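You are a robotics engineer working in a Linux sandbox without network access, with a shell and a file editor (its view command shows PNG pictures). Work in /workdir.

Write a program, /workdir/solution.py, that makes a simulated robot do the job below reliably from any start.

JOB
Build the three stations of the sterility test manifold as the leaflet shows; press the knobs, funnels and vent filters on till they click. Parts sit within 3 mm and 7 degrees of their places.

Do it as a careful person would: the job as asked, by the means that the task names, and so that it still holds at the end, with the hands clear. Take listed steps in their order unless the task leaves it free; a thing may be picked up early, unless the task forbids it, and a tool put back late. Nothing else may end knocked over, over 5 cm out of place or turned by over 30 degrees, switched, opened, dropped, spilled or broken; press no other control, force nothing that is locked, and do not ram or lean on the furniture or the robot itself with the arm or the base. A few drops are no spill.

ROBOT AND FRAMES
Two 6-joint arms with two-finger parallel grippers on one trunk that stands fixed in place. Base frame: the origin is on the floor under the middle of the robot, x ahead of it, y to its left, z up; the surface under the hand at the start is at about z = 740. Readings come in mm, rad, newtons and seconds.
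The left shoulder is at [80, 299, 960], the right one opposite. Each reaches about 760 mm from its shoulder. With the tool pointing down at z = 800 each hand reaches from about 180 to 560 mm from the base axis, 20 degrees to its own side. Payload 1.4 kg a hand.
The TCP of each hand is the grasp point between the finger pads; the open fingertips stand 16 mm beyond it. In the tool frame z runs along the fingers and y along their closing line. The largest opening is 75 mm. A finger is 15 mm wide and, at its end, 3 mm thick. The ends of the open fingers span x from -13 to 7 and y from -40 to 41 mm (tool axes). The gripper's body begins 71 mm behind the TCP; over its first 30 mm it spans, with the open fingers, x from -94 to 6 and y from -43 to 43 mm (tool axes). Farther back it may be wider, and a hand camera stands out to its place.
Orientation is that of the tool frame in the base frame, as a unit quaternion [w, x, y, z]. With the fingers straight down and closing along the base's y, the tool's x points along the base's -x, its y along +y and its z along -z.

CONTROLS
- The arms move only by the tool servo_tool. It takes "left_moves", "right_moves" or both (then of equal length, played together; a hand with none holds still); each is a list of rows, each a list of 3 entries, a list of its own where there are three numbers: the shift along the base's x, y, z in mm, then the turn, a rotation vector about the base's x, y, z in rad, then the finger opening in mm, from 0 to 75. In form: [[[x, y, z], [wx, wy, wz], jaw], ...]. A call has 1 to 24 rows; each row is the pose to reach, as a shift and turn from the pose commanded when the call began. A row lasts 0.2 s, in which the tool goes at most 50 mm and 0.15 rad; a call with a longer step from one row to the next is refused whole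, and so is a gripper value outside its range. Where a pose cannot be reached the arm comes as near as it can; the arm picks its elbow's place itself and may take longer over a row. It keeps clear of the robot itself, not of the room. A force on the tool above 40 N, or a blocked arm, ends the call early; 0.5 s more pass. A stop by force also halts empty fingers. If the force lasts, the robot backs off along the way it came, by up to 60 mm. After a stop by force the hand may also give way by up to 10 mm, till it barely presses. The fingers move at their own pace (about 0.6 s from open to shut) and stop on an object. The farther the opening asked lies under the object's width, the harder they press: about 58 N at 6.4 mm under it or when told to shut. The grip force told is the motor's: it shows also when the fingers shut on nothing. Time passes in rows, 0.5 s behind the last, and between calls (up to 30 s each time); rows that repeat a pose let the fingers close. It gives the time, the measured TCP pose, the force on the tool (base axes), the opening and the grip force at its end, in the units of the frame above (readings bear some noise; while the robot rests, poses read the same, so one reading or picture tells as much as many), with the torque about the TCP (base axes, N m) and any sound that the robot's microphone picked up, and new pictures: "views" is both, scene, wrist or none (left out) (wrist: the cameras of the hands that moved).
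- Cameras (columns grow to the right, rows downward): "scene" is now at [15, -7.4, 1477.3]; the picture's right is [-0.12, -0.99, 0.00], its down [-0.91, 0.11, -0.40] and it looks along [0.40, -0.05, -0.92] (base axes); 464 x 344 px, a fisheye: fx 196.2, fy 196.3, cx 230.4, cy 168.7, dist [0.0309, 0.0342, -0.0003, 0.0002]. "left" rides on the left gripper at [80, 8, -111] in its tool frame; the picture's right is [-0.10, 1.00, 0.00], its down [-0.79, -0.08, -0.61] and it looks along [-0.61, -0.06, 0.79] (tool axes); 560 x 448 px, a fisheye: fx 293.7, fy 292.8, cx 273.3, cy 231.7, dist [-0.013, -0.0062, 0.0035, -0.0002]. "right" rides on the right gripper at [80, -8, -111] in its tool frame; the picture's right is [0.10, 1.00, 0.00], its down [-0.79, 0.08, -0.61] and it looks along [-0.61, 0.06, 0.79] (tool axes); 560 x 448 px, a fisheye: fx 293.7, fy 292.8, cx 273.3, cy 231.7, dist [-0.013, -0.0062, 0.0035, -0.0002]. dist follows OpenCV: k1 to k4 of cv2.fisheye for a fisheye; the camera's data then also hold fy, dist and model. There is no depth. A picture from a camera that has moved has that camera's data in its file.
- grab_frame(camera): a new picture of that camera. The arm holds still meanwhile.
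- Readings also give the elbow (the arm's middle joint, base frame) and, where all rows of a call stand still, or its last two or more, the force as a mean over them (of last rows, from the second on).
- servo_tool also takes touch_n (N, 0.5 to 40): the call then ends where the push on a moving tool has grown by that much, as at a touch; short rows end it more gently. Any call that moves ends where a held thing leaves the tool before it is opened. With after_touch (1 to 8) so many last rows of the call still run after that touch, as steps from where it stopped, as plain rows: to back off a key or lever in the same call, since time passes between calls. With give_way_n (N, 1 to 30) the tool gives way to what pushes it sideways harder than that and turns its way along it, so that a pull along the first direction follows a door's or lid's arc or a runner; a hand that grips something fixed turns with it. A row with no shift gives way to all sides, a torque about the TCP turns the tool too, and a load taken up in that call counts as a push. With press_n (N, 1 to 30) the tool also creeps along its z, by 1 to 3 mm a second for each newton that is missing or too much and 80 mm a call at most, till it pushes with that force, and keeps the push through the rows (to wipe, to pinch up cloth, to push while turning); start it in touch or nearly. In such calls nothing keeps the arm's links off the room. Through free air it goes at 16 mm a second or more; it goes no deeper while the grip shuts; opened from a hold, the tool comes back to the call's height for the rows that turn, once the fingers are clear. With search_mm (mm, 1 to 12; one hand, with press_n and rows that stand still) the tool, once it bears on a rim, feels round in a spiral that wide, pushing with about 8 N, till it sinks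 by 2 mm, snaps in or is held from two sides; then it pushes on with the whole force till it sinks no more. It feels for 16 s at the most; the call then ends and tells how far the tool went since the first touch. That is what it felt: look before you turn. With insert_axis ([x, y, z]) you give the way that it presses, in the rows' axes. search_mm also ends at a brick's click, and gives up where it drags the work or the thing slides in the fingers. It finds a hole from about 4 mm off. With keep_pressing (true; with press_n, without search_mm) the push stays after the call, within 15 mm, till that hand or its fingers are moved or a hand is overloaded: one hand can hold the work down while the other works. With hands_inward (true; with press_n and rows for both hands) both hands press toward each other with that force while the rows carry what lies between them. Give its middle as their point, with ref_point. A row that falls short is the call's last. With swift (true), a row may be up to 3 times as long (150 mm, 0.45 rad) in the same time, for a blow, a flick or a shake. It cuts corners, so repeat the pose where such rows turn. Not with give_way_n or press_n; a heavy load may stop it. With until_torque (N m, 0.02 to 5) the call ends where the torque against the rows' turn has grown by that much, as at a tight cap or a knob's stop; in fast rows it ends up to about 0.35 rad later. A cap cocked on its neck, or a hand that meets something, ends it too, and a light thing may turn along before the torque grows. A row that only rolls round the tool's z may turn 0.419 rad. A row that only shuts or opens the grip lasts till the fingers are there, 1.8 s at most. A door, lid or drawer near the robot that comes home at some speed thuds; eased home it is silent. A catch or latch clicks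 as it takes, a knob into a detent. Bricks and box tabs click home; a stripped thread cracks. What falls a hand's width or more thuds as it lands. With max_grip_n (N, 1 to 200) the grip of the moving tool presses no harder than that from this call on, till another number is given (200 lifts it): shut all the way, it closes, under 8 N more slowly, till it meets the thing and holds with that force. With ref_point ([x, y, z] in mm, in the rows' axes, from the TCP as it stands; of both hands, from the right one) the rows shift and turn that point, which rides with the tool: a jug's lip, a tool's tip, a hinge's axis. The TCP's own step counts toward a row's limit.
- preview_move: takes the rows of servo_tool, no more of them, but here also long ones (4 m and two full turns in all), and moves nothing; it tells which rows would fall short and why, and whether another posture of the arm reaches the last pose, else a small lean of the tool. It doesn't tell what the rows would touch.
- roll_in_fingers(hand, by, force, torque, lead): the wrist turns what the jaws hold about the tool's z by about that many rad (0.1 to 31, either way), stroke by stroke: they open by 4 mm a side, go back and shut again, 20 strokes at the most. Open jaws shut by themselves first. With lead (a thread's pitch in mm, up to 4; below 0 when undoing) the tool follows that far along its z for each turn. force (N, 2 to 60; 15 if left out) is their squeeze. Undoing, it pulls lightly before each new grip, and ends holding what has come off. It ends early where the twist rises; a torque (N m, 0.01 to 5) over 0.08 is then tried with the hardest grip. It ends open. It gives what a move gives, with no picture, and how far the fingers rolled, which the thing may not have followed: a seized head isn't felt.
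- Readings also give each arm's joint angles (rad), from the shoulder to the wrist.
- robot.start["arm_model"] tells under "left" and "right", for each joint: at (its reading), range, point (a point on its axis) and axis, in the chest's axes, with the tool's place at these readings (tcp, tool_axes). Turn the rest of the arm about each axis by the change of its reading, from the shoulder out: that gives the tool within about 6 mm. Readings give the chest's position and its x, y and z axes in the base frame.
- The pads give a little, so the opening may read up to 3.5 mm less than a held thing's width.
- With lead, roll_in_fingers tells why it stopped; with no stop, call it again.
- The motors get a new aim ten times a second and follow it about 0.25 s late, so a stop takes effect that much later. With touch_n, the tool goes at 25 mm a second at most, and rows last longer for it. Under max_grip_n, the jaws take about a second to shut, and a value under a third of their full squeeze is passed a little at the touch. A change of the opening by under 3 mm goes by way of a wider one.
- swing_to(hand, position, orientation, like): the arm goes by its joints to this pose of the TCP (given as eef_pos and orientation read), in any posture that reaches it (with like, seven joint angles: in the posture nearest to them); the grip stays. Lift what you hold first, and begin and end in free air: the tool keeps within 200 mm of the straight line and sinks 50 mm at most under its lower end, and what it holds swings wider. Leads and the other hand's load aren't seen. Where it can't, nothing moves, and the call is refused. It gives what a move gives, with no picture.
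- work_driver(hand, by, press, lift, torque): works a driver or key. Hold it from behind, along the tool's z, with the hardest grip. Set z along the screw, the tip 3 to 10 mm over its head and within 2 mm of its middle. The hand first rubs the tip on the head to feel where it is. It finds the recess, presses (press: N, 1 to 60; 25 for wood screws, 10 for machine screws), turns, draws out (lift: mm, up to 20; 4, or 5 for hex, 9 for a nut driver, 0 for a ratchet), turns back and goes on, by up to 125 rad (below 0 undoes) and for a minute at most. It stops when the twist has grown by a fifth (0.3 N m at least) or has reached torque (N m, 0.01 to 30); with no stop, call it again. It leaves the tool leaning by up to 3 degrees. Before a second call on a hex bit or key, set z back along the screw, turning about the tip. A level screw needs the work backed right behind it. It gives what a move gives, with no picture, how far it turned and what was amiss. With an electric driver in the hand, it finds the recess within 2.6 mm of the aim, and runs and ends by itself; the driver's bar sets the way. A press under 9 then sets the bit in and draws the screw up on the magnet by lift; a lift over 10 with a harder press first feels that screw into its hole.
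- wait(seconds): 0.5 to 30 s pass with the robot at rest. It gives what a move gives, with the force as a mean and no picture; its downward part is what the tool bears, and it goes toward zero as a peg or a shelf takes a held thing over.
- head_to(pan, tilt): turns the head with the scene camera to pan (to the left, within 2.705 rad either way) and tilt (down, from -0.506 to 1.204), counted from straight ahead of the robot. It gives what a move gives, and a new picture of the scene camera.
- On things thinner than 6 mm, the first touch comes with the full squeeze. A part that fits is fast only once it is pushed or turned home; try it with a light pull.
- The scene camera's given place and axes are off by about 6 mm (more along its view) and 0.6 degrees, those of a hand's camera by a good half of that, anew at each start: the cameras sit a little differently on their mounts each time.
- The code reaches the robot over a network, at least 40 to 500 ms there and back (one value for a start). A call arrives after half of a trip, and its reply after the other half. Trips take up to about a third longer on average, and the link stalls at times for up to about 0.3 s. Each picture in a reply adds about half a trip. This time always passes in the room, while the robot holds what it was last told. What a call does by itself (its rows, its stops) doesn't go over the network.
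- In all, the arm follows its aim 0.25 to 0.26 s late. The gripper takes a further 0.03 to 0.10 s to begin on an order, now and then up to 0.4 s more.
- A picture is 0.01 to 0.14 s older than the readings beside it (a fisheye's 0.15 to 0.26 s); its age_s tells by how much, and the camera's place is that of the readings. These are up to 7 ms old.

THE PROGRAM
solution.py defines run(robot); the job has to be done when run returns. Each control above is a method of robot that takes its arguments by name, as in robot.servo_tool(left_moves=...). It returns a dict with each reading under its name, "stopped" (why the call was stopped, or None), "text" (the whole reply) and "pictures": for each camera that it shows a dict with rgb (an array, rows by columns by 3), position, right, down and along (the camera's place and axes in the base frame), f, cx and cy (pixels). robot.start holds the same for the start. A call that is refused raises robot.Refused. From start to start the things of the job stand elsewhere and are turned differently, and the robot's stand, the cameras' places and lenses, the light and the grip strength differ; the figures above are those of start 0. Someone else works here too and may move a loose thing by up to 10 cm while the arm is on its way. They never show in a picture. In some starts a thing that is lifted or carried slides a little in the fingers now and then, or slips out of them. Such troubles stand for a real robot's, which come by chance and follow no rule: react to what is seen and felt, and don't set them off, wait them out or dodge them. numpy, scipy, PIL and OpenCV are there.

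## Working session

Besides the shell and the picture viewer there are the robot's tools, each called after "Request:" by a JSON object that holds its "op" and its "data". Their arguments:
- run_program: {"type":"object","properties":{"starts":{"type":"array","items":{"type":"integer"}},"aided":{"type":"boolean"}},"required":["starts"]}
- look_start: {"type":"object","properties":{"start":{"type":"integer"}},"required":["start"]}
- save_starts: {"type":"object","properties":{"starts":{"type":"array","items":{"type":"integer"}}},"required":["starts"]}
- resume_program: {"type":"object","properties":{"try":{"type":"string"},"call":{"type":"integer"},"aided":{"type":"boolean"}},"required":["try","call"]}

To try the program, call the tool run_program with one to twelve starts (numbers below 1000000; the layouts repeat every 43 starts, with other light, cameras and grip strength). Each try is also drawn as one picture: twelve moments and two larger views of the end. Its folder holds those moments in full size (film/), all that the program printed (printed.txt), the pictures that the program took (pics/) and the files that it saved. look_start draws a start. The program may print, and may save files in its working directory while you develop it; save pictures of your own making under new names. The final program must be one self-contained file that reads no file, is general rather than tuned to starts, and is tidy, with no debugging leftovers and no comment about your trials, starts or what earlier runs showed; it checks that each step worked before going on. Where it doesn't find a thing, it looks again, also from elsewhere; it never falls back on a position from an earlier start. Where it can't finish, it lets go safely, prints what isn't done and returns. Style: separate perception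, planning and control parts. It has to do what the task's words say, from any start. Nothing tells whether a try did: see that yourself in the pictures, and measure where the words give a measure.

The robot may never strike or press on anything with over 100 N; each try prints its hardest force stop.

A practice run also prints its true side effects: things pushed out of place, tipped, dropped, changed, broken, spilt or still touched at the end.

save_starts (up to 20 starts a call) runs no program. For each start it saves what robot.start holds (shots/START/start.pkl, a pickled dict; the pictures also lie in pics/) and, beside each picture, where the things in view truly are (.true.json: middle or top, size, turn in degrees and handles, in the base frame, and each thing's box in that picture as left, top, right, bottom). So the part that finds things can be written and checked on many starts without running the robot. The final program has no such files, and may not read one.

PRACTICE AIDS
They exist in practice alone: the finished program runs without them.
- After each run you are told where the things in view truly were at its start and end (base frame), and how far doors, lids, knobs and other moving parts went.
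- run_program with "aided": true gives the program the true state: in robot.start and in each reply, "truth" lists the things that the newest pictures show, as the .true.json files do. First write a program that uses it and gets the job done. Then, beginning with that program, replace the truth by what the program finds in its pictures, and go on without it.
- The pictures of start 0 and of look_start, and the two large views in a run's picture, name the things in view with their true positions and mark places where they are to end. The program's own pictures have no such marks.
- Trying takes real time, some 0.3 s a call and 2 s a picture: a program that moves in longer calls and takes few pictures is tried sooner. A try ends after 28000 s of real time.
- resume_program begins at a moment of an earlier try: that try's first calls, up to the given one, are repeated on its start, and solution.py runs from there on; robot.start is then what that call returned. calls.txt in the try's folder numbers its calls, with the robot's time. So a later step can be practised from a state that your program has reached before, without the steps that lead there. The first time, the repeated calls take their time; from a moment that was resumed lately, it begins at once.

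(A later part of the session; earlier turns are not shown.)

```bash
cd /workdir/dev; cat src/e_*.py src/f_*.py
```

```text
# ======================================================================================
# Perception: finding things
# ======================================================================================


def sweep(view, body, about, reach, width):
    """Shifts a body on its level to where its outline best meets the picture's edges, and says how well."""
    outline = Outline(view, body)
    if len(outline) < 20:
        return 0.0
    every, steps = len(outline) // 90 + 1, np.arange(-reach, reach + 1, width, dtype=np.float32)
    shifts = np.stack(np.meshgrid(steps, steps), -1).reshape(-1, 1, 2)
    pixels = outline.pixels[::every].astype(np.float32) + shifts
    marks = view.ridge_values(pixels, outline.normals[::every], width).mean(1)
    body.pose = shifted(body.pose, view.on_level(view.project(about) + shifts[marks.argmax(), 0], about[2]) - about)
    return marks.max()


def locate(view, shape, xs, ys, yaws):
    """The best fit of a large thing that stands on the table, searched from a coarse grid of poses."""
    bodies = [Body(shape, pose(rot(yaw * DEG * UP), (x, y, TABLE))) for x, y, yaw in itertools.product(xs, ys, yaws)]
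    bodies.sort(key=lambda body: -sweep(view, body, body.place, 14, 1))
    fits = [Fit(body, spread((8, 8, 3), (0, 0, 3 * DEG)), [view], [body]).refine((1.2, 0.8)) for body in bodies[:30]]
    return max(fits, key=lambda fit: fit.score)


def find_cloths(view, beyond):
    """The green and teal heaps at the back of the table, each as a prism."""
    red, green, blue = view.hues()
    mask = cv2.morphologyEx(((green - red > 0.13) & (blue - green < 0.1)).astype(np.uint8), cv2.MORPH_OPEN, np.ones((5, 5)))
    cloths = []
    for contour in cv2.findContours(mask, cv2.RETR_EXTERNAL, cv2.CHAIN_APPROX_SIMPLE)[0]:
        rim = view.on_level(cv2.approxPolyDP(cv2.convexHull(contour), 1, True)[:, 0], TABLE + 15)
        middle = rim.mean(0)
        if cv2.contourArea(contour) > 250 and beyond < middle[0] < beyond + 450:
            normals = unit(np.cross(np.roll(rim, 1, 0) - rim, UP))
            faces = np.c_[normals, (normals * (rim - middle)).sum(1)]
            cloths.append(Body(Shape(hulls=[[*faces * np.sign(faces[:, 3:]), (0, 0, 1, 115)]]), pose(None, middle)))
    return cloths


def tints(view):
    """For each kind, a map that is over 1 where a pixel has a colour that the kind may have."""
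    if view.tints is None:
        red, green, blue = view.hues()
        view.tints = {BASE: (blue - green) / 0.27, MEMBRANE: np.minimum((green - red) / 0.12, (green - blue) / 0.1),
                      VENT: (red - blue) / 0.28 * (red > green), FUNNEL: green + 2.2,
                      KNOB: np.float32(2) * ((np.abs(blue - red) < 0.3) & (green < -0.4)),
                      LID: np.float32(2) * ((np.abs(blue - red) < 0.2) & (green - red < 0.12) & (green > -0.5))}
    return view.tints


def coloured(view, part, radius=0.9, rise=0.0, least=1.0):
    """The share of a circle round a part's axis that has the part's colour; sizes count in the part's radius."""
    a, kind = np.arange(0, 6.28, 0.2), part.kind
    circle = apply(part.pose, kind.radius * np.c_[radius * np.cos(a), radius * np.sin(a), rise + 0 * a] + kind.middle * UP)
    columns, rows = np.round(view.project(circle[view.sees(circle)])).astype(int).T
    return (tints(view)[kind][rows, columns] > least).mean() if len(rows) else 0.0


def likeness(view, part):
    """How well the colours suit a part, from 0 to 1. Membranes and vent filters are pale on top only."""
    suits = min(1, coloured(view, part) / part.kind.share)
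    toward = part.axis @ unit(view.eye - part.centre)
    if part.kind in (MEMBRANE, VENT) and abs(toward) > 0.35:
        suits *= 1 - 0.35 * abs(coloured(view, part, 0.52, 0.33 * np.sign(toward), 2.0) - (toward < 0))
    return suits


def resting(kind, axis, spot):
    """A part with its axis along a direction that rests on a level surface with its centre over a spot."""
    _, _, z0, z1, outer, _ = kind.shape.tubes.T
    lowest = (np.minimum(z0 * axis[2], z1 * axis[2]) - outer * norm(axis[:2])).min()
    return Part(kind, pose(turn_onto(UP, axis), spot - kind.middle * axis * [1, 1, 0] - lowest * UP))


def directions(tilts, step=30):
    """Unit vectors all round at each tilt from upright; the angles are in degrees."""
    return [rot(heading * UP) @ rot([0, tilt * DEG, 0]) @ UP for tilt in tilts
            for heading in np.linspace(0, 2 * np.pi, int(360 / step * np.sin(tilt * DEG) + 1.01), endpoint=False)]


def suspects(view, kind, tilts, world):
    """Rough poses at which one picture may show a part of a kind, each with a mark."""
    tile, found, things = 28, [], world.things()
    pixels = np.array(list(itertools.product(*(range(tile // 2, size, tile) for size in view.rgb.shape[1::-1]))))
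    points = view.on_level(pixels, TABLE + kind.middle)
    share = cv2.blur((tints(view)[kind] > 1).astype(np.float32), (tile + 8,) * 2)[pixels[:, 1], pixels[:, 0]]
    points = points[(share > 0.03) & (norm(points - view.eye) < 450) & world.on_table(points)
                    & view.sees(points, world.scenery, -15)]
    spots = [world.floor(point) for point in points] + [seat.place + kind.depth * UP for seat in world.free_seats(kind)]
    for spot in spots:
        parts = [resting(kind, axis, spot) for axis in directions(tilts)]
        marks = [sweep(view, part, part.centre, tile // 2 + 2, 2) for part in parts]
        found += [(marks[k], parts[k]) for k in {0, *np.argsort(marks)[-2:]}
                  if marks[k] > 0.12 and coloured(view, parts[k]) > kind.share and stands_free(parts[k], things)]
    return found


def stands_free(part, things):
    return all(thing.distance(part.centre) > 0.15 * part.kind.radius for thing in things)


def examine(part, views, things):
    """Fits a part to the views that show it and returns how well it fits and how much speaks for it."""
    things = [thing for thing in things if thing.distance(part.centre) < 150]
    near = [view for view in views if len(Outline(view, part, things)) > 30]
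    near = sorted(near, key=lambda view: norm(view.eye - part.centre))[:5]
    Fit(part, wobble((5, 5, 4), 10 * DEG, part), near, [part], things).refine((3.0, 2.0, 1.2))
    scores, weights = [], []
    for view in near:
        twin = Part(part.kind, part.pose)
        fit = Fit(twin, wobble(1.2, 1 * DEG, twin), [view], [twin], things).refine((1.2, 0.8))
        scores.append(fit.score * likeness(view, twin))
        weights.append(fit.count * min(1, 250 / norm(view.eye - part.centre)) ** 2)
    score = np.dot(scores, weights) / (sum(weights) + 1e-9)
    return score, (score - 0.25) * np.sqrt(sum(weights)) * (1.1 if part.tilt < 60 * DEG else 1)


def find_parts(views, kind, tilts, world, hints=()):
    """The parts of a kind that the views show besides the known things, the surest first."""
    rough, things, found = list(hints), world.things(), []
    marked = [each for view in views for each in suspects(view, kind, tilts, world)]
    for _, part in sorted(marked, key=lambda each: -each[0]):
        alike = [other for other in rough if norm(other.centre - part.centre) < 0.5 * kind.radius + 5]
        if len(alike) < 5 and len(rough) < 40 and all(angle_between(other.axis, part.axis) > 0.5 for other in alike):
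            rough.append(part)
    judged = [(*examine(part, views, things), part) for part in rough]
    for score, evidence, part in sorted(judged, key=lambda each: -each[1]):
        part.score, part.evidence = score, evidence  #D
        if score > 0.4 and evidence > 2 and stands_free(part, things) and all(
                norm(part.centre - other.centre) > 1.5 * kind.radius for other in found):
            found.append(part)
    DEV["judged"] = judged  #D
    note("found", kind.name, [f"{p.centre.round()} t{p.tilt / DEG:.0f} s{p.score:.2f} e{p.evidence:.1f}" for p in found[:4]])  #D
    return found


def refit(view, part, things, shift, tilt):
    """Fits a part that may have shifted and tilted by so much to a close view."""
    fit = Fit(part, wobble(shift, tilt, part), [view], [part], things).search()
    note(f"  refit {part.kind.name} pic {view.number} score {fit.score:.2f} like {likeness(view, part):.2f} n {fit.count} tilt {part.tilt / DEG:.1f}", part.place, tw(twist_between(fit.prior, part.pose)))  #D
    return fit


def fit_camera(view, opening):
    """Finds how a hand's camera sits from where it sees the fingers, and says whether it saw them."""
    arm, screens = view.arm, view.screens
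    view.pose, view.screens = arm.camera, []
    fit = Fit(view, spread(3, 0.3 * DEG), [view], [Body(gripper_shapes(arm.side, opening)[0], pose())]).search()
    note("fingers", arm.name, round(fit.score, 2), tw(twist_between(fit.prior, view.pose)))  #D
    if fit.score > 0.55:
        arm.camera = view.pose
    view.pose, view.screens = arm.tool(view.joints) @ arm.camera, screens
    return fit.score > 0.55


def fit_held(view, kind, grip, slip, things):
    """Fits a held part that may have slid between the pads by so much."""
    tool = view.pose @ inv(view.arm.camera)
    part, lever = Part(kind, tool @ grip), np.eye(6)
    lever[:3, 3:] = np.cross(np.eye(3), -kind.hold * part.axis).T
    axes = lever @ np.kron(np.eye(2), tool[:3, :3])
    covariance = axes @ spread((slip, 0.4, slip), np.array([0.5 + slip / 4, 2.5 * slip, 0.7]) * DEG) @ axes.T
    fit = Fit(part, covariance, [view], [part], things).search()
    note(f"  held pic {view.number} score {fit.score:.2f} n {fit.count} in tool", tw(np.kron(np.eye(2), tool[:3, :3]).T @ twist_between(fit.prior, part.pose)))  #D
    return fit
# ======================================================================================
# Perception: what stands where
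# ======================================================================================


class World:
    """Where the things are, with a Kalman filter over the arms' errors and the landmarks' places."""

    def __init__(self, arms):
        self.arms = arms
        self.landmarks = [Body(shape, pose()) for shape in (MANIFOLD, *BOARDS.values())]
        self.manifold, *self.boards = self.landmarks
        self.scenery, self.loose, self.mounted, self.stale = [], [], [], True
        sizes = np.r_[Arm.ERROR_SIZES.ravel(), Arm.ERROR_SIZES.ravel()]
        self.covariance = np.diag(np.r_[sizes, np.zeros(9)] ** 2)
        self.drift = np.diag(np.r_[0.03 * sizes, [0.3, 0.3, 0.1 * DEG] * 3] ** 2)

    def seated(self, kind, station):
        return Part(kind, self.manifold.pose @ pose(None, (station, *kind.seat)), station)

    def free_seats(self, kind):
        return [self.seated(kind, station) for station in STATIONS if (kind, station) not in self.mounted
                and (kind not in SITS_ON or (SITS_ON[kind], station) in self.mounted)]

    def next_kind(self):
        return next((kind for kind in KINDS if self.free_seats(kind)), None)

    def built(self):
        return [self.manifold] + [self.seated(*seat) for seat in self.mounted]

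    def things(self):
        return self.built() + self.boards + self.scenery + self.loose

    def on_table(self, points, margin=0.0):
        local = points - (self.boards[0].place + self.boards[1].place) / 2
        return (np.abs(local[..., 0] - 90) < 310 - margin) & (np.abs(local[..., 1]) < 600 - margin)

    def floor(self, point):
        """The spot on the table, a board or the manifold's block that lies under a point."""
        tops = [body.shape.hulls[0][5, 3] for body in self.landmarks if body.distance(np.r_[point[:2], TABLE + 3]) < 0]
        return np.r_[point[:2], TABLE + max(tops, default=0)]

    def columns(self, owner):
        """Where the errors of an arm or the place of a landmark lie in the filter's state."""
        if owner in self.arms:
            return 48 * self.arms.index(owner) + np.arange(48)
        return 96 + 3 * self.landmarks.index(owner) + np.arange(3)

    def put(self, landmark, at):
        """Takes a rough new pose for a landmark and forgets its old one."""
        columns = self.columns(landmark)
        landmark.pose = pose(rot(np.arctan2(at[1, 0], at[0, 0]) * UP), (*at[:2, 3], TABLE))
        self.covariance[columns] = self.covariance[:, columns] = 0
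        self.covariance[columns, columns] = np.array([8, 8, 1.5 * DEG]) ** 2

    def take_overview(self, view):
        """Finds the large things in a picture of the scene camera and says whether all of them were there."""
        fits = [locate(view, assembly_shape(self.mounted), range(250, 700, 100), range(-200, 201, 100), range(0, 360, 5))]
        fits += [locate(view, BOARDS[name], range(300, 700, 100), (side * 230, side * 330), range(-12, 13, 3))
                 for name, side in SIDE.items()]
        fits.append(locate(view, LEAFLET, range(500, 900, 80), range(-160, 161, 80), range(-21, 22, 3)))
        note("overview", [(round(fit.score, 2), fit.free.place) for fit in fits])  #D
        if min(fit.score for fit in fits) < 0.41:
            return False
        for landmark, fit in zip(self.landmarks, fits):
            self.put(landmark, fit.free.pose)
        self.scenery = [fits[-1].free, *find_cloths(view, self.boards[0].place[0] + 220)]
        return True

    def take_survey(self, views):
        """Registers the hands' views of the table and finds the loose parts in them anew."""
        self.loose, self.stale = [], False
        for view in 2 * sorted(views, key=lambda view: -len(Outline(view, self.manifold))):
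            self.register(view, self.landmarks)
        leaflet = self.scenery[0]
        leaflet.pose[2, 3] = TABLE
        Fit(leaflet, spread((8, 8, 0), (0, 0, 2 * DEG)), views, [leaflet], self.built()).refine((6, 4, 2.5, 1.5))
        searches = [(BASE, BASE.rests), (MEMBRANE, MEMBRANE.rests), (VENT, VENT.rests), (FUNNEL, (0,)), (LID, (0,)),
                    (KNOB, KNOB.rests), (FUNNEL, FUNNEL.rests), (LID, LID.rests)]
        for kind, tilts in searches:
            if self.lacking(kind):
                self.loose += find_parts(views, kind, tilts, self)[:self.lacking(kind)]

    def lacking(self, kind):
        return len(STATIONS) - sum(part.kind is kind for part in self.built()[1:] + self.loose)

    def review(self, view, target):
        """Fits a target and the loose parts round it anew to a close view, and looks for those that are gone."""
        self.register(view, self.landmarks)
        for part in [part for part in self.loose if norm(part.centre - target.centre) < 120]:
            others = [other for other in self.built() + self.loose if other is not part]
            if part is not target and view.sees(apply(part.pose, part.shape.points), others).mean() < 0.85:
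                continue
            fit = refit(view, part, self.things(), (5, 5, 3), 7 * DEG)
            if fit.score * likeness(view, part) < (0.48 if part is target else 0.36):
                self.loose.remove(part)
                found = find_parts([view], part.kind, part.kind.rests, self, [part])[:1]
                self.loose += found
                self.stale |= not found

    def sighted(self, view, kind, station):
        """A part as it sits once mounted, going by where the view shows the part under it."""
        seat = self.seated(kind, station)
        if kind in SITS_ON:
            built = self.built()
            support = built[1 + self.mounted.index((SITS_ON[kind], station))]
            fit = refit(view, support, built, (1.2, 1.2, 0.6), 0.6 * DEG)
            seat.pose = support.pose @ inv(fit.prior) @ seat.pose
        return seat

    def inspect(self, view, kind, station):
        """The part that a view shows at a seat, if any, and whether it sits home."""
        seat = self.sighted(view, kind, station)
        part = Part(kind, seat.pose)
        others = [thing for thing, place in zip(self.built(), [None, *self.mounted]) if place != (kind, station)]
        if refit(view, part, others, 2, 3 * DEG).score * likeness(view, part) < 0.38:
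            return None, False
        return part, norm(part.centre - seat.centre) < 2.2 and angle_between(part.axis, seat.axis) < 4 * DEG

    def register(self, view, landmarks):
        """Fits a hand's view to landmarks, learns from the result, and returns those that it found."""
        play = self.columns(view.arm)[-6:]
        self.covariance += self.drift
        self.covariance[play] = self.covariance[:, play] = view.arm.errors[-1] = 0
        self.covariance[play, play] = Arm.ERROR_SIZES[-1] ** 2
        view.pose = view.arm.tool(view.joints) @ view.arm.camera
        return [landmark for landmark in landmarks if self.match(view, landmark)]

    def match(self, view, landmark):
        arm, place = view.arm, self.columns(landmark)
        slopes = np.zeros((6, len(self.covariance)))
        slopes[:, self.columns(arm)] = arm.error_slopes(view.joints, view.eye)
        slopes[:, place] = -np.c_[np.eye(6)[:, :2], np.r_[np.cross(UP, view.eye - landmark.place), UP]]
        built, firm = self.built(), [landmark]
        if landmark is self.manifold:
            firm += [part for part in built[1:] if part.kind in (KNOB, BASE, FUNNEL)]
        fit = Fit(view, slopes @ self.covariance @ slopes.T, [view], firm, built + self.loose)
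        if norm(landmark.place - view.eye) > 480 or sum(map(len, fit.outlines())) < 0.2 * len(landmark.shape.points):
            return False
        fit.search()
        note(f"register {shape_name(landmark.shape)} pic {view.number} score {fit.score:.2f} n {fit.count} surprise {fit.surprise():.1f}", tw(twist_between(fit.prior, view.pose)))  #D
        if fit.score < 0.42 or fit.surprise() > 40:
            view.pose = fit.prior
            return False
        gain = self.covariance @ slopes.T @ np.linalg.inv(fit.prior_covariance)
        change = gain @ twist_between(fit.prior, view.pose)
        self.covariance -= gain @ (fit.prior_covariance - fit.covariance) @ gain.T
        seen_from = inv(landmark.pose) @ view.pose
        for each in self.arms:
            each.errors += change[self.columns(each)].reshape(8, 6)
        for each in self.landmarks:
            each.pose = nudged(each.pose, np.insert(change[self.columns(each)], 2, [0, 0, 0]))
        view.pose = landmark.pose @ seen_from
        arm.errors[-1] += twist_between(pose(), inv(arm.tool(view.joints)) @ view.pose @ inv(arm.camera))
        return True
```

```bash
cd /workdir/dev; cat src/g_*.py src/h_*.py
```

```text
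# ======================================================================================
# Planning: grasps and paths
# ======================================================================================

LEANS = np.arange(-180, 180, 7.5) * DEG
TURNS = np.array([pose(rot(angle * UP)) for angle in np.arange(0, 360, 12) * DEG])
APPROACH = 45.0
ROBOT = Body(Shape(tubes=[(0, 0, 0, 1600, 70, 0), (60, 300, 0, 1000, 85, 0), (60, -300, 0, 1000, 85, 0)],
                   hulls=[box_hull((-400, -520, 0), (150, 520, 860))]), pose())


def hand_balls(opening):
    """Balls (x, y, z, radius) in the tool frame that fill the fingers, the gripper and its camera."""
    balls = [(x, y, -93, 23) for x in (-72, -44, -16) for y in (-22, 22)]
    balls += [(-44, 0, -130, 38), (-44, 0, -175, 45), (-44, 0, -240, 45), (35, 0, -122, 18), (84, 0, -116, 25)]
    for z, radius, back, count in ((14.4, 1.6, -6, 3), (8, 1.8, -10, 4), (0, 2.5, -15, 4), (-12, 3.6, -21, 4),
                                   (-25, 6, -27, 3), (-41, 9, -35, 3), (-59, 12, -45, 3)):
        balls += [(x, side * (opening / 2 + radius), z, radius)
                  for x in np.linspace(back, 6.3 - radius, count) for side in (-1, 1)]
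    return np.array(balls)


def load_balls(kind, grip):
    """Balls in the tool frame that fill a held part."""
    balls = []
    for _, _, z0, z1, outer, _ in kind.shape.tubes:
        radius = min(outer, (z1 - z0) / 2, 8)
        balls += [(*apply(grip, ((outer - radius) * np.cos(a), (outer - radius) * np.sin(a), z)), radius)
                  for a in np.arange(0, 6.2, 20 / outer) for z in {z0 + radius, z1 - radius}]
    return np.array(balls)


def clearance(poses, balls, obstacles):
    """For each tool pose, how far the balls stay from the table and the obstacles, up to 30 mm."""
    centres = poses[:, None, :3, 3] + balls[:, :3] @ poses[:, :3, :3].transpose(0, 2, 1)
    gaps = np.minimum((centres[..., 2] - TABLE - balls[:, 3]).min(1), 30)
    extent = norm(balls[:, :3]) + balls[:, 3]
    for body in obstacles:
        away = body.distance(poses[:, :3, 3])
        for group in (extent < 45, (extent >= 45) & (extent < 110), extent >= 110):
            near = np.flatnonzero(away - extent[group].max() < gaps)
            if len(near):
                gap = body.distance(centres[np.ix_(near, group)]) - balls[group, 3]
                gaps[near] = np.minimum(gaps[near], gap.min(1))
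    return gaps


def opening_for(kind):
    return 2 * kind.radius + 13


def grasp(kind, lean):
    """The tool's pose in a part's frame, with the fingers leaning by an angle from the part's axis."""
    height = kind.middle + (kind.hold - kind.middle) * np.clip(2 * np.cos(lean), -1, 1)
    return pose(facing(0, lean), height * UP) @ pose(None, (1 - 3 * np.sin(2 * lean), 0, -11))


def backed_off(poses, distance):
    """Tool poses drawn back upward in the plane between the fingers."""
    closing, moved = poses[..., :3, 1], poses.copy()
    moved[..., :3, 3] += distance * unit(UP - closing[..., 2:] * closing)
    return moved


def rate_poses(arm, poses, opening, obstacles, raised=0.0):
    """A cost for taking or leaving a part with the tool at each pose; infinite where it cannot be done."""
    shape, poses = poses.shape[:-2], poses.reshape(-1, 4, 4)
    joints = arm.solve_roughly(poses)
    leeway = np.minimum(arm.leeway(joints), arm.leeway(arm.solve_roughly(backed_off(poses, APPROACH))))
    slant = np.arccos(np.clip(-poses[:, 2, 2], -1, 1))
    costs = (3 * np.exp(-np.maximum(leeway, 0) / 0.15) + 0.25 * joints[:, 5] ** 2 + (slant / (40 * DEG)) ** 4
             + 3 * poses[:, 2, 1] ** 2)
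    costs[(leeway < 0.05) | (slant > 70 * DEG)] = np.inf
    balls = hand_balls(opening)
    for distance, weight in ((raised, 1.5), (raised + 8, 5), (APPROACH, 2)):
        alive = np.flatnonzero(costs < np.inf)
        if len(alive):
            gaps = clearance(backed_off(poses[alive], distance), balls, obstacles)
            costs[alive] += np.where(gaps < 0.5, np.inf, weight * np.exp(-np.maximum(gaps, 0) / 5))
    return costs.reshape(shape)


def poses_around(part, grasps):
    """The tool poses for each grasp, turned to every side round the part's axis."""
    return pose(turn_onto(UP, part.axis), part.place) @ TURNS @ np.array(grasps)[:, None]


def find_path(arm, start, end, balls, obstacles):
    """Joint waypoints from start to end that rise as far as it takes to stay clear."""
    def raised(joints, height):
        tool = shifted(arm.as_read(joints), max(0, height - arm.as_read(joints)[2, 3]) * UP)
        inward = unit((arm.links[0] - tool[:3, 3]) * [1, 1, 0])
        tries = arm.solve_as_read(np.array([shifted(tool, pull * inward) for pull in (0, 15, 30, 60, 90, 130, -30, -60)]))
        return next((each for each in tries if arm.leeway(each) > 0.004), joints)

    best, lowest = (-np.inf, None), min(arm.as_read(joints)[2, 3] for joints in (start, end))
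    midway = arm.solve_as_read(pose(facing(0, 15 * DEG), arm.links[0] + (380, 0, 0)))
    midway[0] = (start[0] + end[0]) / 2
    for detour, rise in itertools.product(([], [midway]), (0, 30, 60, 90, 120, 160, 200)):
        way = np.array([start, raised(start, lowest + rise), *detour, raised(end, lowest + rise), end])
        steps = np.vstack([np.linspace(a, b, int(np.abs(b - a).max() / 0.04) + 2) for a, b in zip(way, way[1:])])
        poses = np.array([arm.tool(joints) for joints in steps])
        gaps = clearance(poses, balls, obstacles)
        gone = np.r_[0, np.cumsum(norm(np.diff(poses[:, :3, 3], axis=0)))]
        wanted = np.minimum(22, np.minimum(gaps[0] + 0.1 * gone, gaps[-1] + 0.1 * (gone[-1] - gone)) - 3)
        spare = (gaps - wanted).min()
        if spare >= 0:
            return way
        if spare > best[0] + 1:
            best = (spare, way)
    note("no clear path", best[0])  #D
    return best[1]


@dataclass
class Choice:
    """A way to take a part, or to leave the held one as that part stands: the arm and the tool's pose."""
    cost: float = np.inf
    arm: Arm = None
    part: Part = None
    tool: np.ndarray = None


def cheapest(choices):
    return min([Choice(), *choices], key=lambda choice: choice.cost)


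class Planner:
    """Chooses how to get parts to their seats, by way of stops on the table where one grasp will not do."""

    REGRIP = 4.0
    STOPS = np.array([(290, 0), (500, 0), (300, 200), (300, -200), (420, 420), (420, -420)])

    def __init__(self, world):
        self.world, self.dice = world, np.random.default_rng(0)
        self.vary(0)

    def vary(self, amount):
        """Likes and dislikes grasps at random, so that one that failed is not tried again and again."""
        self.whims = self.dice.uniform(0, amount, (len(self.world.arms), len(LEANS)))

    def obstacles(self, without=None):
        return [ROBOT] + [body for body in self.world.things() if body is not without]

    def lookout(self, arm, x, y, z, heading, lean):
        """The joint angles for the nearest free pose to one from which to look, or None."""
        wanted = pose(facing(arm.side * heading * DEG, lean * DEG), (x, arm.side * y, z))
        shifts = sorted(itertools.product((0, -30, -60, -90, -130, -170, 40), (0, 50 * arm.side), (0, 30, 60)), key=norm)
        poses = np.array([shifted(wanted, shift) for shift in shifts])
        free = (arm.leeway(arm.solve_roughly(poses)) > 0.02) & (clearance(poses, hand_balls(75), self.obstacles()) >= 28)
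        return arm.solve(poses[free.argmax()]) if free.any() else None

    def best_sides(self, arm, part, grasps, without=None, near=None):
        """For each grasp, the cost and the tool pose of the best side from which to come at a part."""
        poses = poses_around(part, grasps)
        costs = rate_poses(arm, poses, opening_for(part.kind), self.obstacles(without), 0 if part.station is None else 5)
        if near is not None:
            costs += 2 * np.minimum(norm(arm.solve_roughly(backed_off(poses, APPROACH)) - near), 1)
        return costs.min(1), poses[np.arange(len(grasps)), costs.argmin(1)]

    def stops(self, kind, without):
        """The ways in which a part can be laid on the bare table."""
        spots = np.array(list(itertools.product(range(220, 620, 15), range(-480, 481, 15), [TABLE])))
        room = np.min([body.distance(spots + 3 * UP) for body in self.obstacles(without)], axis=0) - kind.radius
        crowding = np.where((room > 15) & self.world.on_table(spots, 50), 300 * np.exp(-room.clip(0) / 25), 1e4)
        chosen = {(crowding + norm(spots[:, :2] - stop)).argmin() for stop in self.STOPS}
        axes = directions([tilt for tilt in kind.rests if tilt <= 90], 45)
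        return [resting(kind, axis, spots[k]) for k in chosen if crowding[k] < 1e4 for axis in axes]

    def prospects(self, kind, stops, without):
        """The cost that is left for a part held by each arm in each grasp, and for one that lies at each stop."""
        grasps = [grasp(kind, lean) for lean in LEANS]
        costs = np.array([[self.best_sides(arm, part, grasps, without)[0] for arm in self.world.arms]
                          for part in stops + self.world.free_seats(kind)])
        at_stops, left = costs[:len(stops)], np.zeros(0)
        onward = 1.5 * costs[len(stops):].min(0) + 0.5 * ((LEANS - 15 * DEG) / (30 * DEG)).clip(-2, 2) ** 2
        for _ in range(3 if stops else 0):
            left = self.REGRIP + (at_stops + onward).min((1, 2))
            onward = np.minimum(onward, (at_stops + left[:, None, None]).min(0))
        return onward, left

    def picking(self, parts, arms, near=None):
        """The best way to take one of the parts."""
        kind, without = parts[0].kind, parts[0] if len(parts) == 1 else None
        grasps = [grasp(kind, lean) for lean in LEANS]
        takes = [(arm, part, *self.best_sides(arm, part, grasps, part, near)) for arm in arms for part in parts]

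        def best(stops):
            onward, choices = self.prospects(kind, stops, without)[0] + self.whims, []
            for arm, part, costs, poses in takes:
                total = costs + onward[self.world.arms.index(arm)]
                choices.append(Choice(total.min(), arm, part, poses[total.argmin()]))
            return cheapest(choices)

        direct, least = best([]), min(costs.min() for _, _, costs, _ in takes)
        return direct if direct.cost <= least + self.REGRIP + 2 else best(self.stops(kind, without))

    def placing(self, arm, grip, ends, near=None):
        """The best way to leave a held part at one of the ends, which come with the cost that is left there."""
        sides = [self.best_sides(arm, end, [inv(grip)], near=near) for end, _ in ends]
        return cheapest(Choice(costs[0] * (1 if end.station is None else 1.5) + left, arm, end, poses[0])
                        for (end, left), (costs, poses) in zip(ends, sides))

    def delivery(self, arm, kind, grip, to_seat):
        """The best way to bring a held part to a seat or else to a stop."""
        direct = self.placing(arm, grip, [(seat, 0) for seat in self.world.free_seats(kind) if to_seat])
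        if direct.cost < self.REGRIP + 3:
            return direct
        stops = self.stops(kind, None)
        left = np.minimum(self.prospects(kind, stops, None)[1], 100) + 1
        return cheapest([direct, self.placing(arm, grip, list(zip(stops, left)))])
# ======================================================================================
# Control: one hand
# ======================================================================================


class Setback(Exception):
    """A step did not work out."""


class Hand:
    """Moves one arm by joint waypoints. The joints are springs with friction, so it pushes by aiming beyond."""

    STIFFNESS = np.array([80, 80, 80, 10, 10, 10]) * 1000.0
    FRICTION = np.array([2.5, 7.0, 3.0, 1.5, 3.5, 3.0]) / 1000

    def __init__(self, robot, name):
        self.robot, self.name, self.arm = robot, name, Arm(name)
        self.read(robot.start)
        self.aim, self.jaw = self.joints.copy(), 75.0
        self.held, self.grip, self.clicked, self.calibrated = None, None, False, False

    @property
    def tool(self):
        return self.arm.tool(self.joints)

    @property
    def load(self):
        """Where the lower end of the held part is."""
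        return (self.tool @ self.grip)[:3, 3]

    def read(self, reply):
        joints = np.delete(reply[f"{self.name}_joint angles"], 2)
        finer = self.arm.solve_as_read(pose(self.arm.as_read(joints)[:3, :3], reply[f"{self.name}_eef_pos"]))
        self.joints = finer if np.abs(finer - joints).max() < 0.02 else joints
        self.width = reply[f"{self.name}_grip_width"]

    def look(self):
        view = View(self.robot.grab_frame(camera=self.name)["pictures"][self.name])
        view.arm, view.joints, view.pose = self.arm, self.joints, self.tool @ self.arm.camera
        view.screens = [Body(gripper_shapes(self.arm.side, self.width)[1], inv(self.arm.camera))]
        if self.held:
            view.screens.append(Body(self.held.shape, inv(self.arm.camera) @ self.grip))
        keep_view(view, self)  #D
        return view

    def holds(self, kind):
        return -5 < self.width - 2 * kind.radius < 2

    def send(self, aims):
        """Plays joint aims as rows."""
        while aims:
            start, rows, last = self.arm.as_read(self.aim), [], np.zeros(6)
            for aim in aims[:24]:
                twist = twist_between(start, self.arm.as_read(aim))
                if rows and norm(twist[3:] - last[3:]) > 0.148:
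                    break
                rows.append([twist[:3].tolist(), twist[3:].tolist(), float(self.jaw)])
                last = twist
            reply = self.robot.servo_tool(**{f"{self.name}_moves": rows})
            dump("move", self.name, self.joints, self.aim, aims[:len(rows)], sys._getframe(2).f_code.co_name)  #D
            self.read(reply)
            dump("moved", self.joints)  #D
            self.aim, aims = aims[len(rows) - 1], aims[len(rows):]
            self.clicked |= any(sound in str(reply.get("heard")) for sound in ("snap", "click"))
            if reply["stopped"] or any("out of reach" in key for key in reply):
                self.read(self.robot.wait(seconds=0.5))
                self.aim = self.joints.copy()
                raise Setback(f"the {self.name} arm stopped: {reply['stopped'] or 'out of reach'}")

    def follow(self, waypoints, speed=1.0, rest=1):
        """Goes through joint waypoints, easing in and out; speed is a share of the top speed."""
        way = np.array([self.aim, *map(self.arm.within_limits, waypoints)])
        way = np.vstack([np.linspace(a, b, int(np.abs(b - a).max() / 0.1) + 2) for a, b in zip(way, way[1:])])
        poses = [self.arm.as_read(joints) for joints in way]
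        twists = np.array([twist_between(a, b) for a, b in zip(poses, poses[1:])])
        gone = np.r_[0, np.cumsum(np.maximum(norm(twists[:, :3]) / 46, norm(twists[:, 3:]) / 0.13) + 1e-9)]
        share = np.linspace(0, 1, int(1.5 * gone[-1] / speed) + 2)[1:]
        share -= 0.5 * np.sin(2 * np.pi * share) / (2 * np.pi)
        aims = np.array([np.interp(share * gone[-1], gone, column) for column in way.T]).T
        self.send([*aims, *[aims[-1]] * rest])

    def slide(self, goal, speed=0.4):
        """Takes the true tool straight to a pose."""
        start, twist = self.tool, twist_between(self.tool, goal)
        way = [self.arm.solve(nudged(start, share * twist)) for share in np.linspace(0, 1, int(norm(twist[:3]) / 8) + 2)[1:]]
        self.follow([end + self.FRICTION * np.tanh((end - self.joints) / 0.002) for end in way], speed)

    def creep(self, point, places, speed):
        """Takes a point of the hand through places that lie on in the way it was going.

        The aim keeps the lead it has and the last two joints keep still, so that friction and play cancel out.
        """
        local, joints, way = apply(inv(self.tool), point), self.joints.copy(), []
        for start, end in zip([point, *places], places):
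            for place in np.linspace(start, end, int(norm(end - start) / 6) + 2)[1:]:
                for _ in range(2):
                    now = apply(self.arm.tool(joints), local)
                    slopes = np.vstack([self.arm.jacobian(joints, now)[:3, :4], (0, 1, 1, 1)])
                    joints[:4] += np.linalg.solve(slopes, np.r_[place - now, 0]).clip(-0.1, 0.1)
                way.append(self.aim + joints - self.joints)
        self.follow(way, speed)

    def press(self, point, force):
        """Pushes down with a force at a point of the hand."""
        self.follow([self.joints - force * self.arm.jacobian(self.joints, point)[2] / self.STIFFNESS], 0.4)

    def set_jaw(self, opening):
        self.jaw = opening
        self.send([self.aim] * 2)
```

```bash
cd /workdir/dev; cat src/i_*.py; cat devkit.py build.py; ls; ls ../runs
```

```text
# ======================================================================================
# Control: the job
# ======================================================================================

# Tool poses from which the left hand looks over its half of the table: x, y, z, heading, lean.
LOOKOUTS = ((280, 470, 950, 10, -5), (280, 150, 950, -15, -5), (430, 120, 920, -20, 10), (480, 230, 920, -95, 0),
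            (460, 420, 920, 85, 0), (450, 400, 900, 5, 15))
OTHER_LOOKOUTS = ((300, 520, 900, 120, 0), (500, 520, 900, 45, 20), (580, 300, 900, 0, 25), (540, 80, 900, -60, 15),
                  (330, 60, 900, -130, 0), (270, 300, 900, -60, -10))


def aligned(tool, part, goal):
    """The tool pose that puts a part, held as it is, onto the goal with the least turn."""
    return shifted(turned(tool, turn_onto(part.axis, goal.axis), part.place), goal.place - part.place)


def descent(arm, place, height):
    """Where a way down onto a place passes a height. It slants a little, so that the shoulder never turns back."""
    return height * (UP + 0.2 * unit(np.cross(arm.side * UP, place - arm.links[0])))


class Job:
    """Mounts the parts in the leaflet's order."""

    def __init__(self, robot):
        self.robot = robot
        self.hands = {name: Hand(robot, name) for name in SIDE}
        self.world = World([hand.arm for hand in self.hands.values()])
        self.planner = Planner(self.world)
        self.tries = 0

    def route(self, hand, end):
        balls = hand_balls(max(hand.jaw, hand.width))
        if hand.held:
            balls = np.vstack([balls, load_balls(hand.held, hand.grip)])
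        hand.follow(find_path(hand.arm, hand.joints, end, balls, self.planner.obstacles())[1:], 0.7 if hand.held else 1.0)

    def park(self, *hands):
        for hand in hands:
            side = hand.arm.side
            end = hand.arm.solve_as_read(pose(facing(side * 50 * DEG, 0), (270, side * 540, 980)))
            if np.abs(hand.joints - end).max() > 0.1:
                self.route(hand, end)

    def travel(self, hand, end):
        self.park(*(other for other in self.hands.values() if other is not hand))
        self.route(hand, end)

    def overview(self):
        self.park(*self.hands.values())
        for pan, tilt in ((0, 1.1), (0.3, 0.95), (-0.3, 1.2)):
            if self.world.take_overview(View(self.robot.head_to(pan=pan, tilt=tilt)["pictures"]["scene"])):
                return
        raise Setback("the manifold, a board or the leaflet is not to be seen")

    def survey(self):
        self.overview()
        views = []
        for lookouts in (LOOKOUTS, OTHER_LOOKOUTS):
            for hand, lookout in itertools.product(self.hands.values(), lookouts):
                joints, hand.jaw = self.planner.lookout(hand.arm, *lookout), 75
                if joints is not None:
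                    self.travel(hand, joints)
                    views.append(hand.look())
                    hand.calibrated = hand.calibrated or fit_camera(views[-1], hand.width)
            self.world.take_survey(views)
            keep_world(self.world)  #D
            if not any(map(self.world.lacking, KINDS)):
                break

    def fetch(self, kind):
        """Picks up a part of a kind, after a close look at it."""
        parts, arms, near = [part for part in self.world.loose if part.kind is kind], self.world.arms, None
        for _ in range(4):
            choice = self.planner.picking(parts, arms, near) if parts else Choice()
            if choice.cost == np.inf:
                self.world.stale |= near is None
                raise Setback(f"no {kind.name} can be taken as things stand")
            note("===== fetch" if near is None else "  replan", kind.name, round(choice.cost, 1), choice.arm.name, choice.part.place, choice.arm.solve(choice.tool))  #D
            hand, over = self.hands[choice.arm.name], choice.arm.solve(backed_off(choice.tool, APPROACH))
            if near is not None and np.abs(over - near).max() < 0.25:
                return self.take(hand, choice)
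            hand.jaw = opening_for(kind)
            self.travel(hand, over)
            self.world.review(hand.look(), choice.part)
            parts = [part for part in self.world.loose if part.kind is kind and norm(part.centre - choice.part.centre) < 20]
            arms, near = [hand.arm], hand.joints
            if self.world.stale or not parts:
                raise Setback(f"things have moved round the {kind.name}")
        raise Setback(f"found no steady way to take the {kind.name}")

    def take(self, hand, choice):
        part, kind = choice.part, choice.part.kind
        hand.slide(backed_off(choice.tool, APPROACH - 10), 0.6)
        hand.slide(backed_off(choice.tool, 12))
        centre = part.centre
        if refit(hand.look(), part, self.world.things(), 2, 1.5 * DEG).score < 0.33:
            raise Setback(f"the {kind.name} has moved")
        hand.creep(hand.tool[:3, 3], [choice.tool[:3, 3] + part.centre - centre], 0.2)
        note("  take miss", hand.tool[:3, 3] - (choice.tool[:3, 3] + part.centre - centre))  #D
        hand.set_jaw(0)
        note("  closed", hand.width, 2 * kind.radius)  #D
        if not hand.holds(kind):
            self.release(hand, kind)
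            raise Setback(f"the {kind.name} was not gripped")
        held = Part(kind, inv(hand.tool) @ part.pose)
        squared = turned(held.pose, turn_onto(held.axis, held.axis * [1, 0, 1]), held.centre)
        hand.held, hand.grip, hand.clicked = kind, shifted(squared, held.centre * [0, -1, 0]), False
        self.world.loose.remove(part)
        self.tries = 0
        hand.slide(shifted(hand.tool, 35 * UP))

    def release(self, hand, kind):
        hand.held = None
        hand.set_jaw(opening_for(kind) - 3)
        hand.slide(backed_off(hand.tool, APPROACH))

    def sight(self, hand, landmarks, slip=1.0):
        """Takes a picture while carrying; returns it, the held part as it is seen, and the landmarks found."""
        view = hand.look()
        found = self.world.register(view, landmarks)
        screen = view.screens.pop()
        for reach in (slip, 7.0):
            fit = fit_held(view, hand.held, hand.grip, reach, self.world.built())
            if fit.score > 0.42:
                break
        else:
            raise Setback(f"the {hand.held.name} is not to be seen in the fingers")
        hand.grip, screen.pose = inv(hand.tool) @ fit.free.pose, inv(view.pose) @ fit.free.pose
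        view.screens.append(screen)
        return view, fit.free, found

    def sight_seat(self, hand, station, slip=1.0):
        """Takes a picture over a seat and returns the held part as it is and as it should end up."""
        view, part, found = self.sight(hand, [self.world.manifold], slip)
        if not found:
            hand.slide(shifted(hand.tool, 20 * UP))
            self.overview()
            raise Setback("the manifold is not where it was")
        return part, self.world.sighted(view, hand.held, station)

    def deliver(self, hand, to_seat):
        choice = self.planner.delivery(hand.arm, hand.held, hand.grip, to_seat)
        if choice.cost == np.inf:
            raise Setback(f"found no place to leave the {hand.held.name}")
        note("===== deliver", round(choice.cost, 1), choice.part.station, choice.part.place, choice.arm.solve(choice.tool), "slant", round(angle_between(-choice.tool[:3, 2], UP) / DEG))  #D
        if choice.part.station is None:
            self.set_down(hand, choice)
        else:
            self.mount(hand, choice)

    def set_down(self, hand, choice):
        goal = choice.part
        self.travel(hand, hand.arm.solve(shifted(choice.tool, APPROACH * UP)))
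        _, part, _ = self.sight(hand, self.world.landmarks, 2.5)
        down = aligned(hand.tool, part, goal)
        hand.slide(shifted(down, 15 * UP))
        hand.creep(hand.tool[:3, 3], [down[:3, 3] - 4 * UP], 0.15)
        hand.follow([hand.joints])
        self.world.loose.append(goal)
        self.release(hand, goal.kind)

    def mount(self, hand, choice):
        kind, station = hand.held, choice.part.station
        self.travel(hand, hand.arm.solve(shifted(choice.tool, kind.depth * UP + descent(hand.arm, choice.part.place, 40))))
        part, seat = self.sight_seat(hand, station, 2.5)
        if angle_between(part.axis, seat.axis) > 12 * DEG:
            raise Setback(f"the {kind.name} has turned in the fingers")
        for _ in range(4):
            if self.insert(hand, part, seat):
                break
            hand.slide(shifted(hand.tool, kind.depth * UP), 0.2)
            hand.slide(shifted(hand.tool, descent(hand.arm, seat.place, 25) - kind.depth * UP * 0.8))
            part, seat = self.sight_seat(hand, station, 2)
        else:
            raise Setback(f"the {kind.name} does not go home")
        self.release(hand, kind)
        view = hand.look()
        self.world.register(view, [self.world.manifold])
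        part, home = self.world.inspect(view, kind, station)
        note("  CHECK", kind.name, "home", home, "clicked", hand.clicked)  #D
        if home or (kind.clicks and hand.clicked):
            self.world.mounted.append((kind, station))
            return
        self.world.loose += [part] if part else []
        self.world.stale |= not part
        raise Setback(f"the {kind.name} does not sit right")

    def insert(self, hand, part, seat):
        """Comes down on the seat in stages, pushes the part home, and says whether it went."""
        kind, rim = part.kind, part.kind.depth * UP
        hand.slide(shifted(aligned(hand.tool, part, seat), rim + descent(hand.arm, seat.place, 15)), 0.3)
        part, seat = self.sight_seat(hand, seat.station)
        note("  stage1 off", polar(hand, part.place - seat.place - rim - descent(hand.arm, seat.place, 15)), "tilt", round(angle_between(part.axis, seat.axis) / DEG, 1))  #D
        hand.creep(part.place, [seat.place + rim + descent(hand.arm, seat.place, 3.5)], 0.15)
        part, seat = self.sight_seat(hand, seat.station)
        note("  stage2 off", polar(hand, part.place - seat.place - rim - descent(hand.arm, seat.place, 3.5)), "tilt", round(angle_between(part.axis, seat.axis) / DEG, 1))  #D
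        if norm((part.place - seat.place)[:2]) > 2.5 or angle_between(part.axis, seat.axis) > 3 * DEG:
            return False
        hand.creep(part.place, [seat.place + rim + 0.5 * UP, seat.place + rim - 5 * UP], 0.07)
        note("  entered", polar(hand, hand.load - seat.place), "of", kind.depth, "force", force_of(hand))  #D
        if (hand.load - seat.place)[2] > kind.depth - 2.2:
            hand.press(hand.load, 4)
            note("  NUDGED", polar(hand, hand.load - seat.place))  #D
            hand.follow([hand.joints])
            part, seat = self.sight_seat(hand, seat.station)
            note("  ON RIM?", polar(hand, part.place - seat.place))  #D
            if (part.place - seat.place)[2] > kind.depth - 2:
                return False
        hand.creep(hand.load, [np.r_[hand.load[:2], seat.place[2] - 2]], 0.15)
        note("  slid", polar(hand, hand.load - seat.place), "force", force_of(hand))  #D
        for force in (8, 14, 20, 26) if kind.clicks else (4,):
            if not (kind.clicks and hand.clicked):
                hand.press(hand.load, force)
                note("  pressed", force, polar(hand, hand.load - seat.place), "force", force_of(hand))  #D
        height = (hand.load - seat.place)[2]
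        hand.follow([hand.joints], 0.6)
        return hand.clicked if kind.clicks else height < 1.5

    def step(self):
        """Does the next thing that is to be done."""
        for hand in self.hands.values():
            if hand.held and not hand.holds(hand.held):
                kind, hand.held, self.world.stale = hand.held, None, True
                raise Setback(f"the {kind.name} has slipped out")
            if hand.held:
                self.tries += 1
                return self.deliver(hand, to_seat=self.tries <= 3)
        return self.survey() if self.world.stale else self.fetch(self.world.next_kind())

    def attempt(self, action, *arguments):
        try:
            action(*arguments)
        except (Setback, self.robot.Refused) as setback:
            print(setback)
            note("SETBACK", setback)  #D
            return False
        return True

    def run(self):
        steps = setbacks = 0
        while self.world.next_kind() and steps < 30 and setbacks < 10:
            if not dev_go_on(): break  #D
            count = len(self.world.mounted)
            setbacks += not self.attempt(self.step)
            steps, setbacks = (0, 0) if len(self.world.mounted) > count else (steps + 1, setbacks)
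            self.planner.vary(max(0, setbacks - 1))
        for hand in self.hands.values():
            if hand.held:
                self.attempt(self.deliver, hand, False)
            self.attempt(self.park, hand)
        for kind, (number, station) in itertools.product(KINDS, enumerate(STATIONS, 1)):
            if (kind, station) not in self.world.mounted:
                print(f"not done: the {kind.name} of station {number}")


def run(robot):
    robot = Spy(robot)  #D
    Job(robot).run()
# dev helpers, exec'd into the solution's namespace
import os, sys, time, pickle, json
cv2.setNumThreads(1)
np.set_printoptions(precision=2,suppress=True,linewidth=220)
DEV=dict(t=0,calls=0,t0=time.time(),f=None,truth=[],log=None)
DEV_COUNT=1
def tw(t): return np.asarray(t)*[1,1,1,57.3,57.3,57.3]
def note(*a):
    if DEV['f']: print(f"[{DEV['calls']} {DEV['t']:.0f}s]",*a,file=DEV['f'],flush=True)
    elif DEV.get('talk'): print(*a)
def dump(*r):
    if DEV['log']: pickle.dump(r,DEV['log']);DEV['log'].flush()
View.number=-1;View.width=75
class Spy:
    def __init__(s,robot):
        s.r=robot;s.start=robot.start;s.Refused=robot.Refused
        DEV['f']=open('dbg.txt','w');DEV['log']=open('log.pkl','wb');s.take(robot.start)
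    def take(s,d):
        for t in d.get('truth',[]):
            DEV['truth']=[o for o in DEV['truth'] if o['name']!=t['name'] or norm(np.subtract(o['centre'],t['centre']))>15]+[t]
    def __getattr__(s,n):
        def call(**kw):
            d=getattr(s.r,n)(**kw);DEV['calls']+=1;DEV['t']=d.get('t',DEV['t']);s.take(d)
            dump('call',DEV['calls'],n,kw,{k:v for k,v in d.items() if k!='pictures'},time.time()-DEV['t0'],time.process_time())
            extra={k:v for k,v in d.items() if k not in s.start and 'mean' not in k and 'joints allow' not in k}
            if extra and n!='grab_frame': note('   EXTRA',extra)
            return d
        return call
def shape_name(sh): return next((k.name for k in KINDS if k.shape is sh),'manifold' if sh is MANIFOLD else next((n+' board' for n,b in BOARDS.items() if b is sh),'?'))
_search=Fit.search
def _logged(self,*a,**k):
    r=_search(self,*a,**k);v=self.views[0]
    dump('fit',dict(pic=v.number,hand=v.arm and v.arm.name,cam=v.pose,mount=v.arm and v.arm.camera,width=v.width,who=sys._getframe(1).f_code.co_name,score=self.score,count=self.count,prior=self.prior,cov=self.prior_covariance,joints=v.joints,
        bodies=[(shape_name(b.shape),b.pose) for b in self.bodies],others=[(shape_name(b.shape),b.pose) for b in self.others if b not in self.bodies],screens=[(shape_name(b.shape),b.pose) for b in v.screens]))
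    return r
Fit.search=_logged
def truth_part(t):
    k=[k for k in KINDS if k.name==t['name']][0]
    return Part(k,pose(None,[*t['centre'][:2],t['centre'][2]-k.shape.tubes[:,3].max()/2]))

DEV['limit']=1500
def dev_go_on(): return DEV['t']<DEV['limit']
def keep_view(view,hand): view.number=DEV['calls'];view.width=hand.width;dump('view',view.number,hand.name,hand.joints,hand.width)
def world_state(w): return ([(a.errors.copy(),a.camera) for a in w.arms],[b.pose for b in w.landmarks],[(b.shape.hulls,b.pose) for b in w.scenery],[(p.kind.name,p.pose) for p in w.loose],[(k.name,s) for k,s in w.mounted])
def keep_world(w): dump('world',DEV['calls'],world_state(w))
def polar(hand,v):
    r=unit((hand.tool[:3,3]-hand.arm.links[0])*[1,1,0]);return np.array([v@r,v@np.cross(hand.arm.side*UP,r),v[2]])
def force_of(self):
    torques=(self.aim-self.joints)*self.STIFFNESS;weights=1/(self.FRICTION*self.STIFFNESS+150)
    slopes=self.arm.jacobian(self.joints,apply(self.tool,(0,0,15)))[:3].T
    return np.linalg.lstsq(slopes*weights[:,None],torques*weights,rcond=None)[0].round(1)
_step=Job.step
def _kept(self): keep_world(self.world);return _step(self)
Job.step=_kept
import glob,sys,re
parts=[open(f).read().rstrip('\n') for f in sorted(glob.glob('/workdir/dev/src/*.py'))]
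s='\n\n\n'.join(parts)+'\n'
if 'final' in sys.argv: s=''.join(l for l in s.splitlines(True) if not l.rstrip().endswith('#D'))
else: s=s.replace('import itertools','import os; os.environ["OPENBLAS_NUM_THREADS"]="1"; import itertools',1)+'\n\n'+open('/workdir/dev/devkit.py').read()+''.join(a+'\n' for a in sys.argv[1:])
compile(s,'s','exec');open('/workdir/solution.py','w').write(s);print(len(s.splitlines()),'lines')
__pycache__
arm1.py
arm2.py
ba0.py
ba1.pkl
ba1.py
ba2.py
ba3.pkl
ba3.py
ba4.pkl
ba4.py
ba5.py
ba6.pkl
ba6.py
build.py
c1.py
c2.py
c3.py
c4.py
c5.py
c6.py
c7.py
cam0.py
ctl0.py
d0.py
d1.py
d2.py
d3.py
d4.py
d5.py
d6.py
d7.py
devba.py
devkit.py
exp1.py
f0.py
f1.py
f2.py
g0.py
g1.py
g2.py
g3.py
gba.pkl
gba.py
k0.py
k1.py
k2.py
kin.py
lay.py
lib.py
p0.py
p1.py
pba.py
s0.py
s1.py
s2.py
s3.py
sh.py
src
st.py
t0.py
t1.py
view.py
002_start0
004_start0
005_start0
006_start16
006_start2
006_start4
006_start7
007_start0
007_start2
008_start0
008_start43
009_start0
010_start1
010_start12
010_start15
010_start16
010_start17
010_start18
010_start20
010_start23
010_start27
010_start4
010_start6
010_start8
011_start0
011_start12
011_start16
011_start4
012_start0
012_start12
012_start16
012_start4
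```

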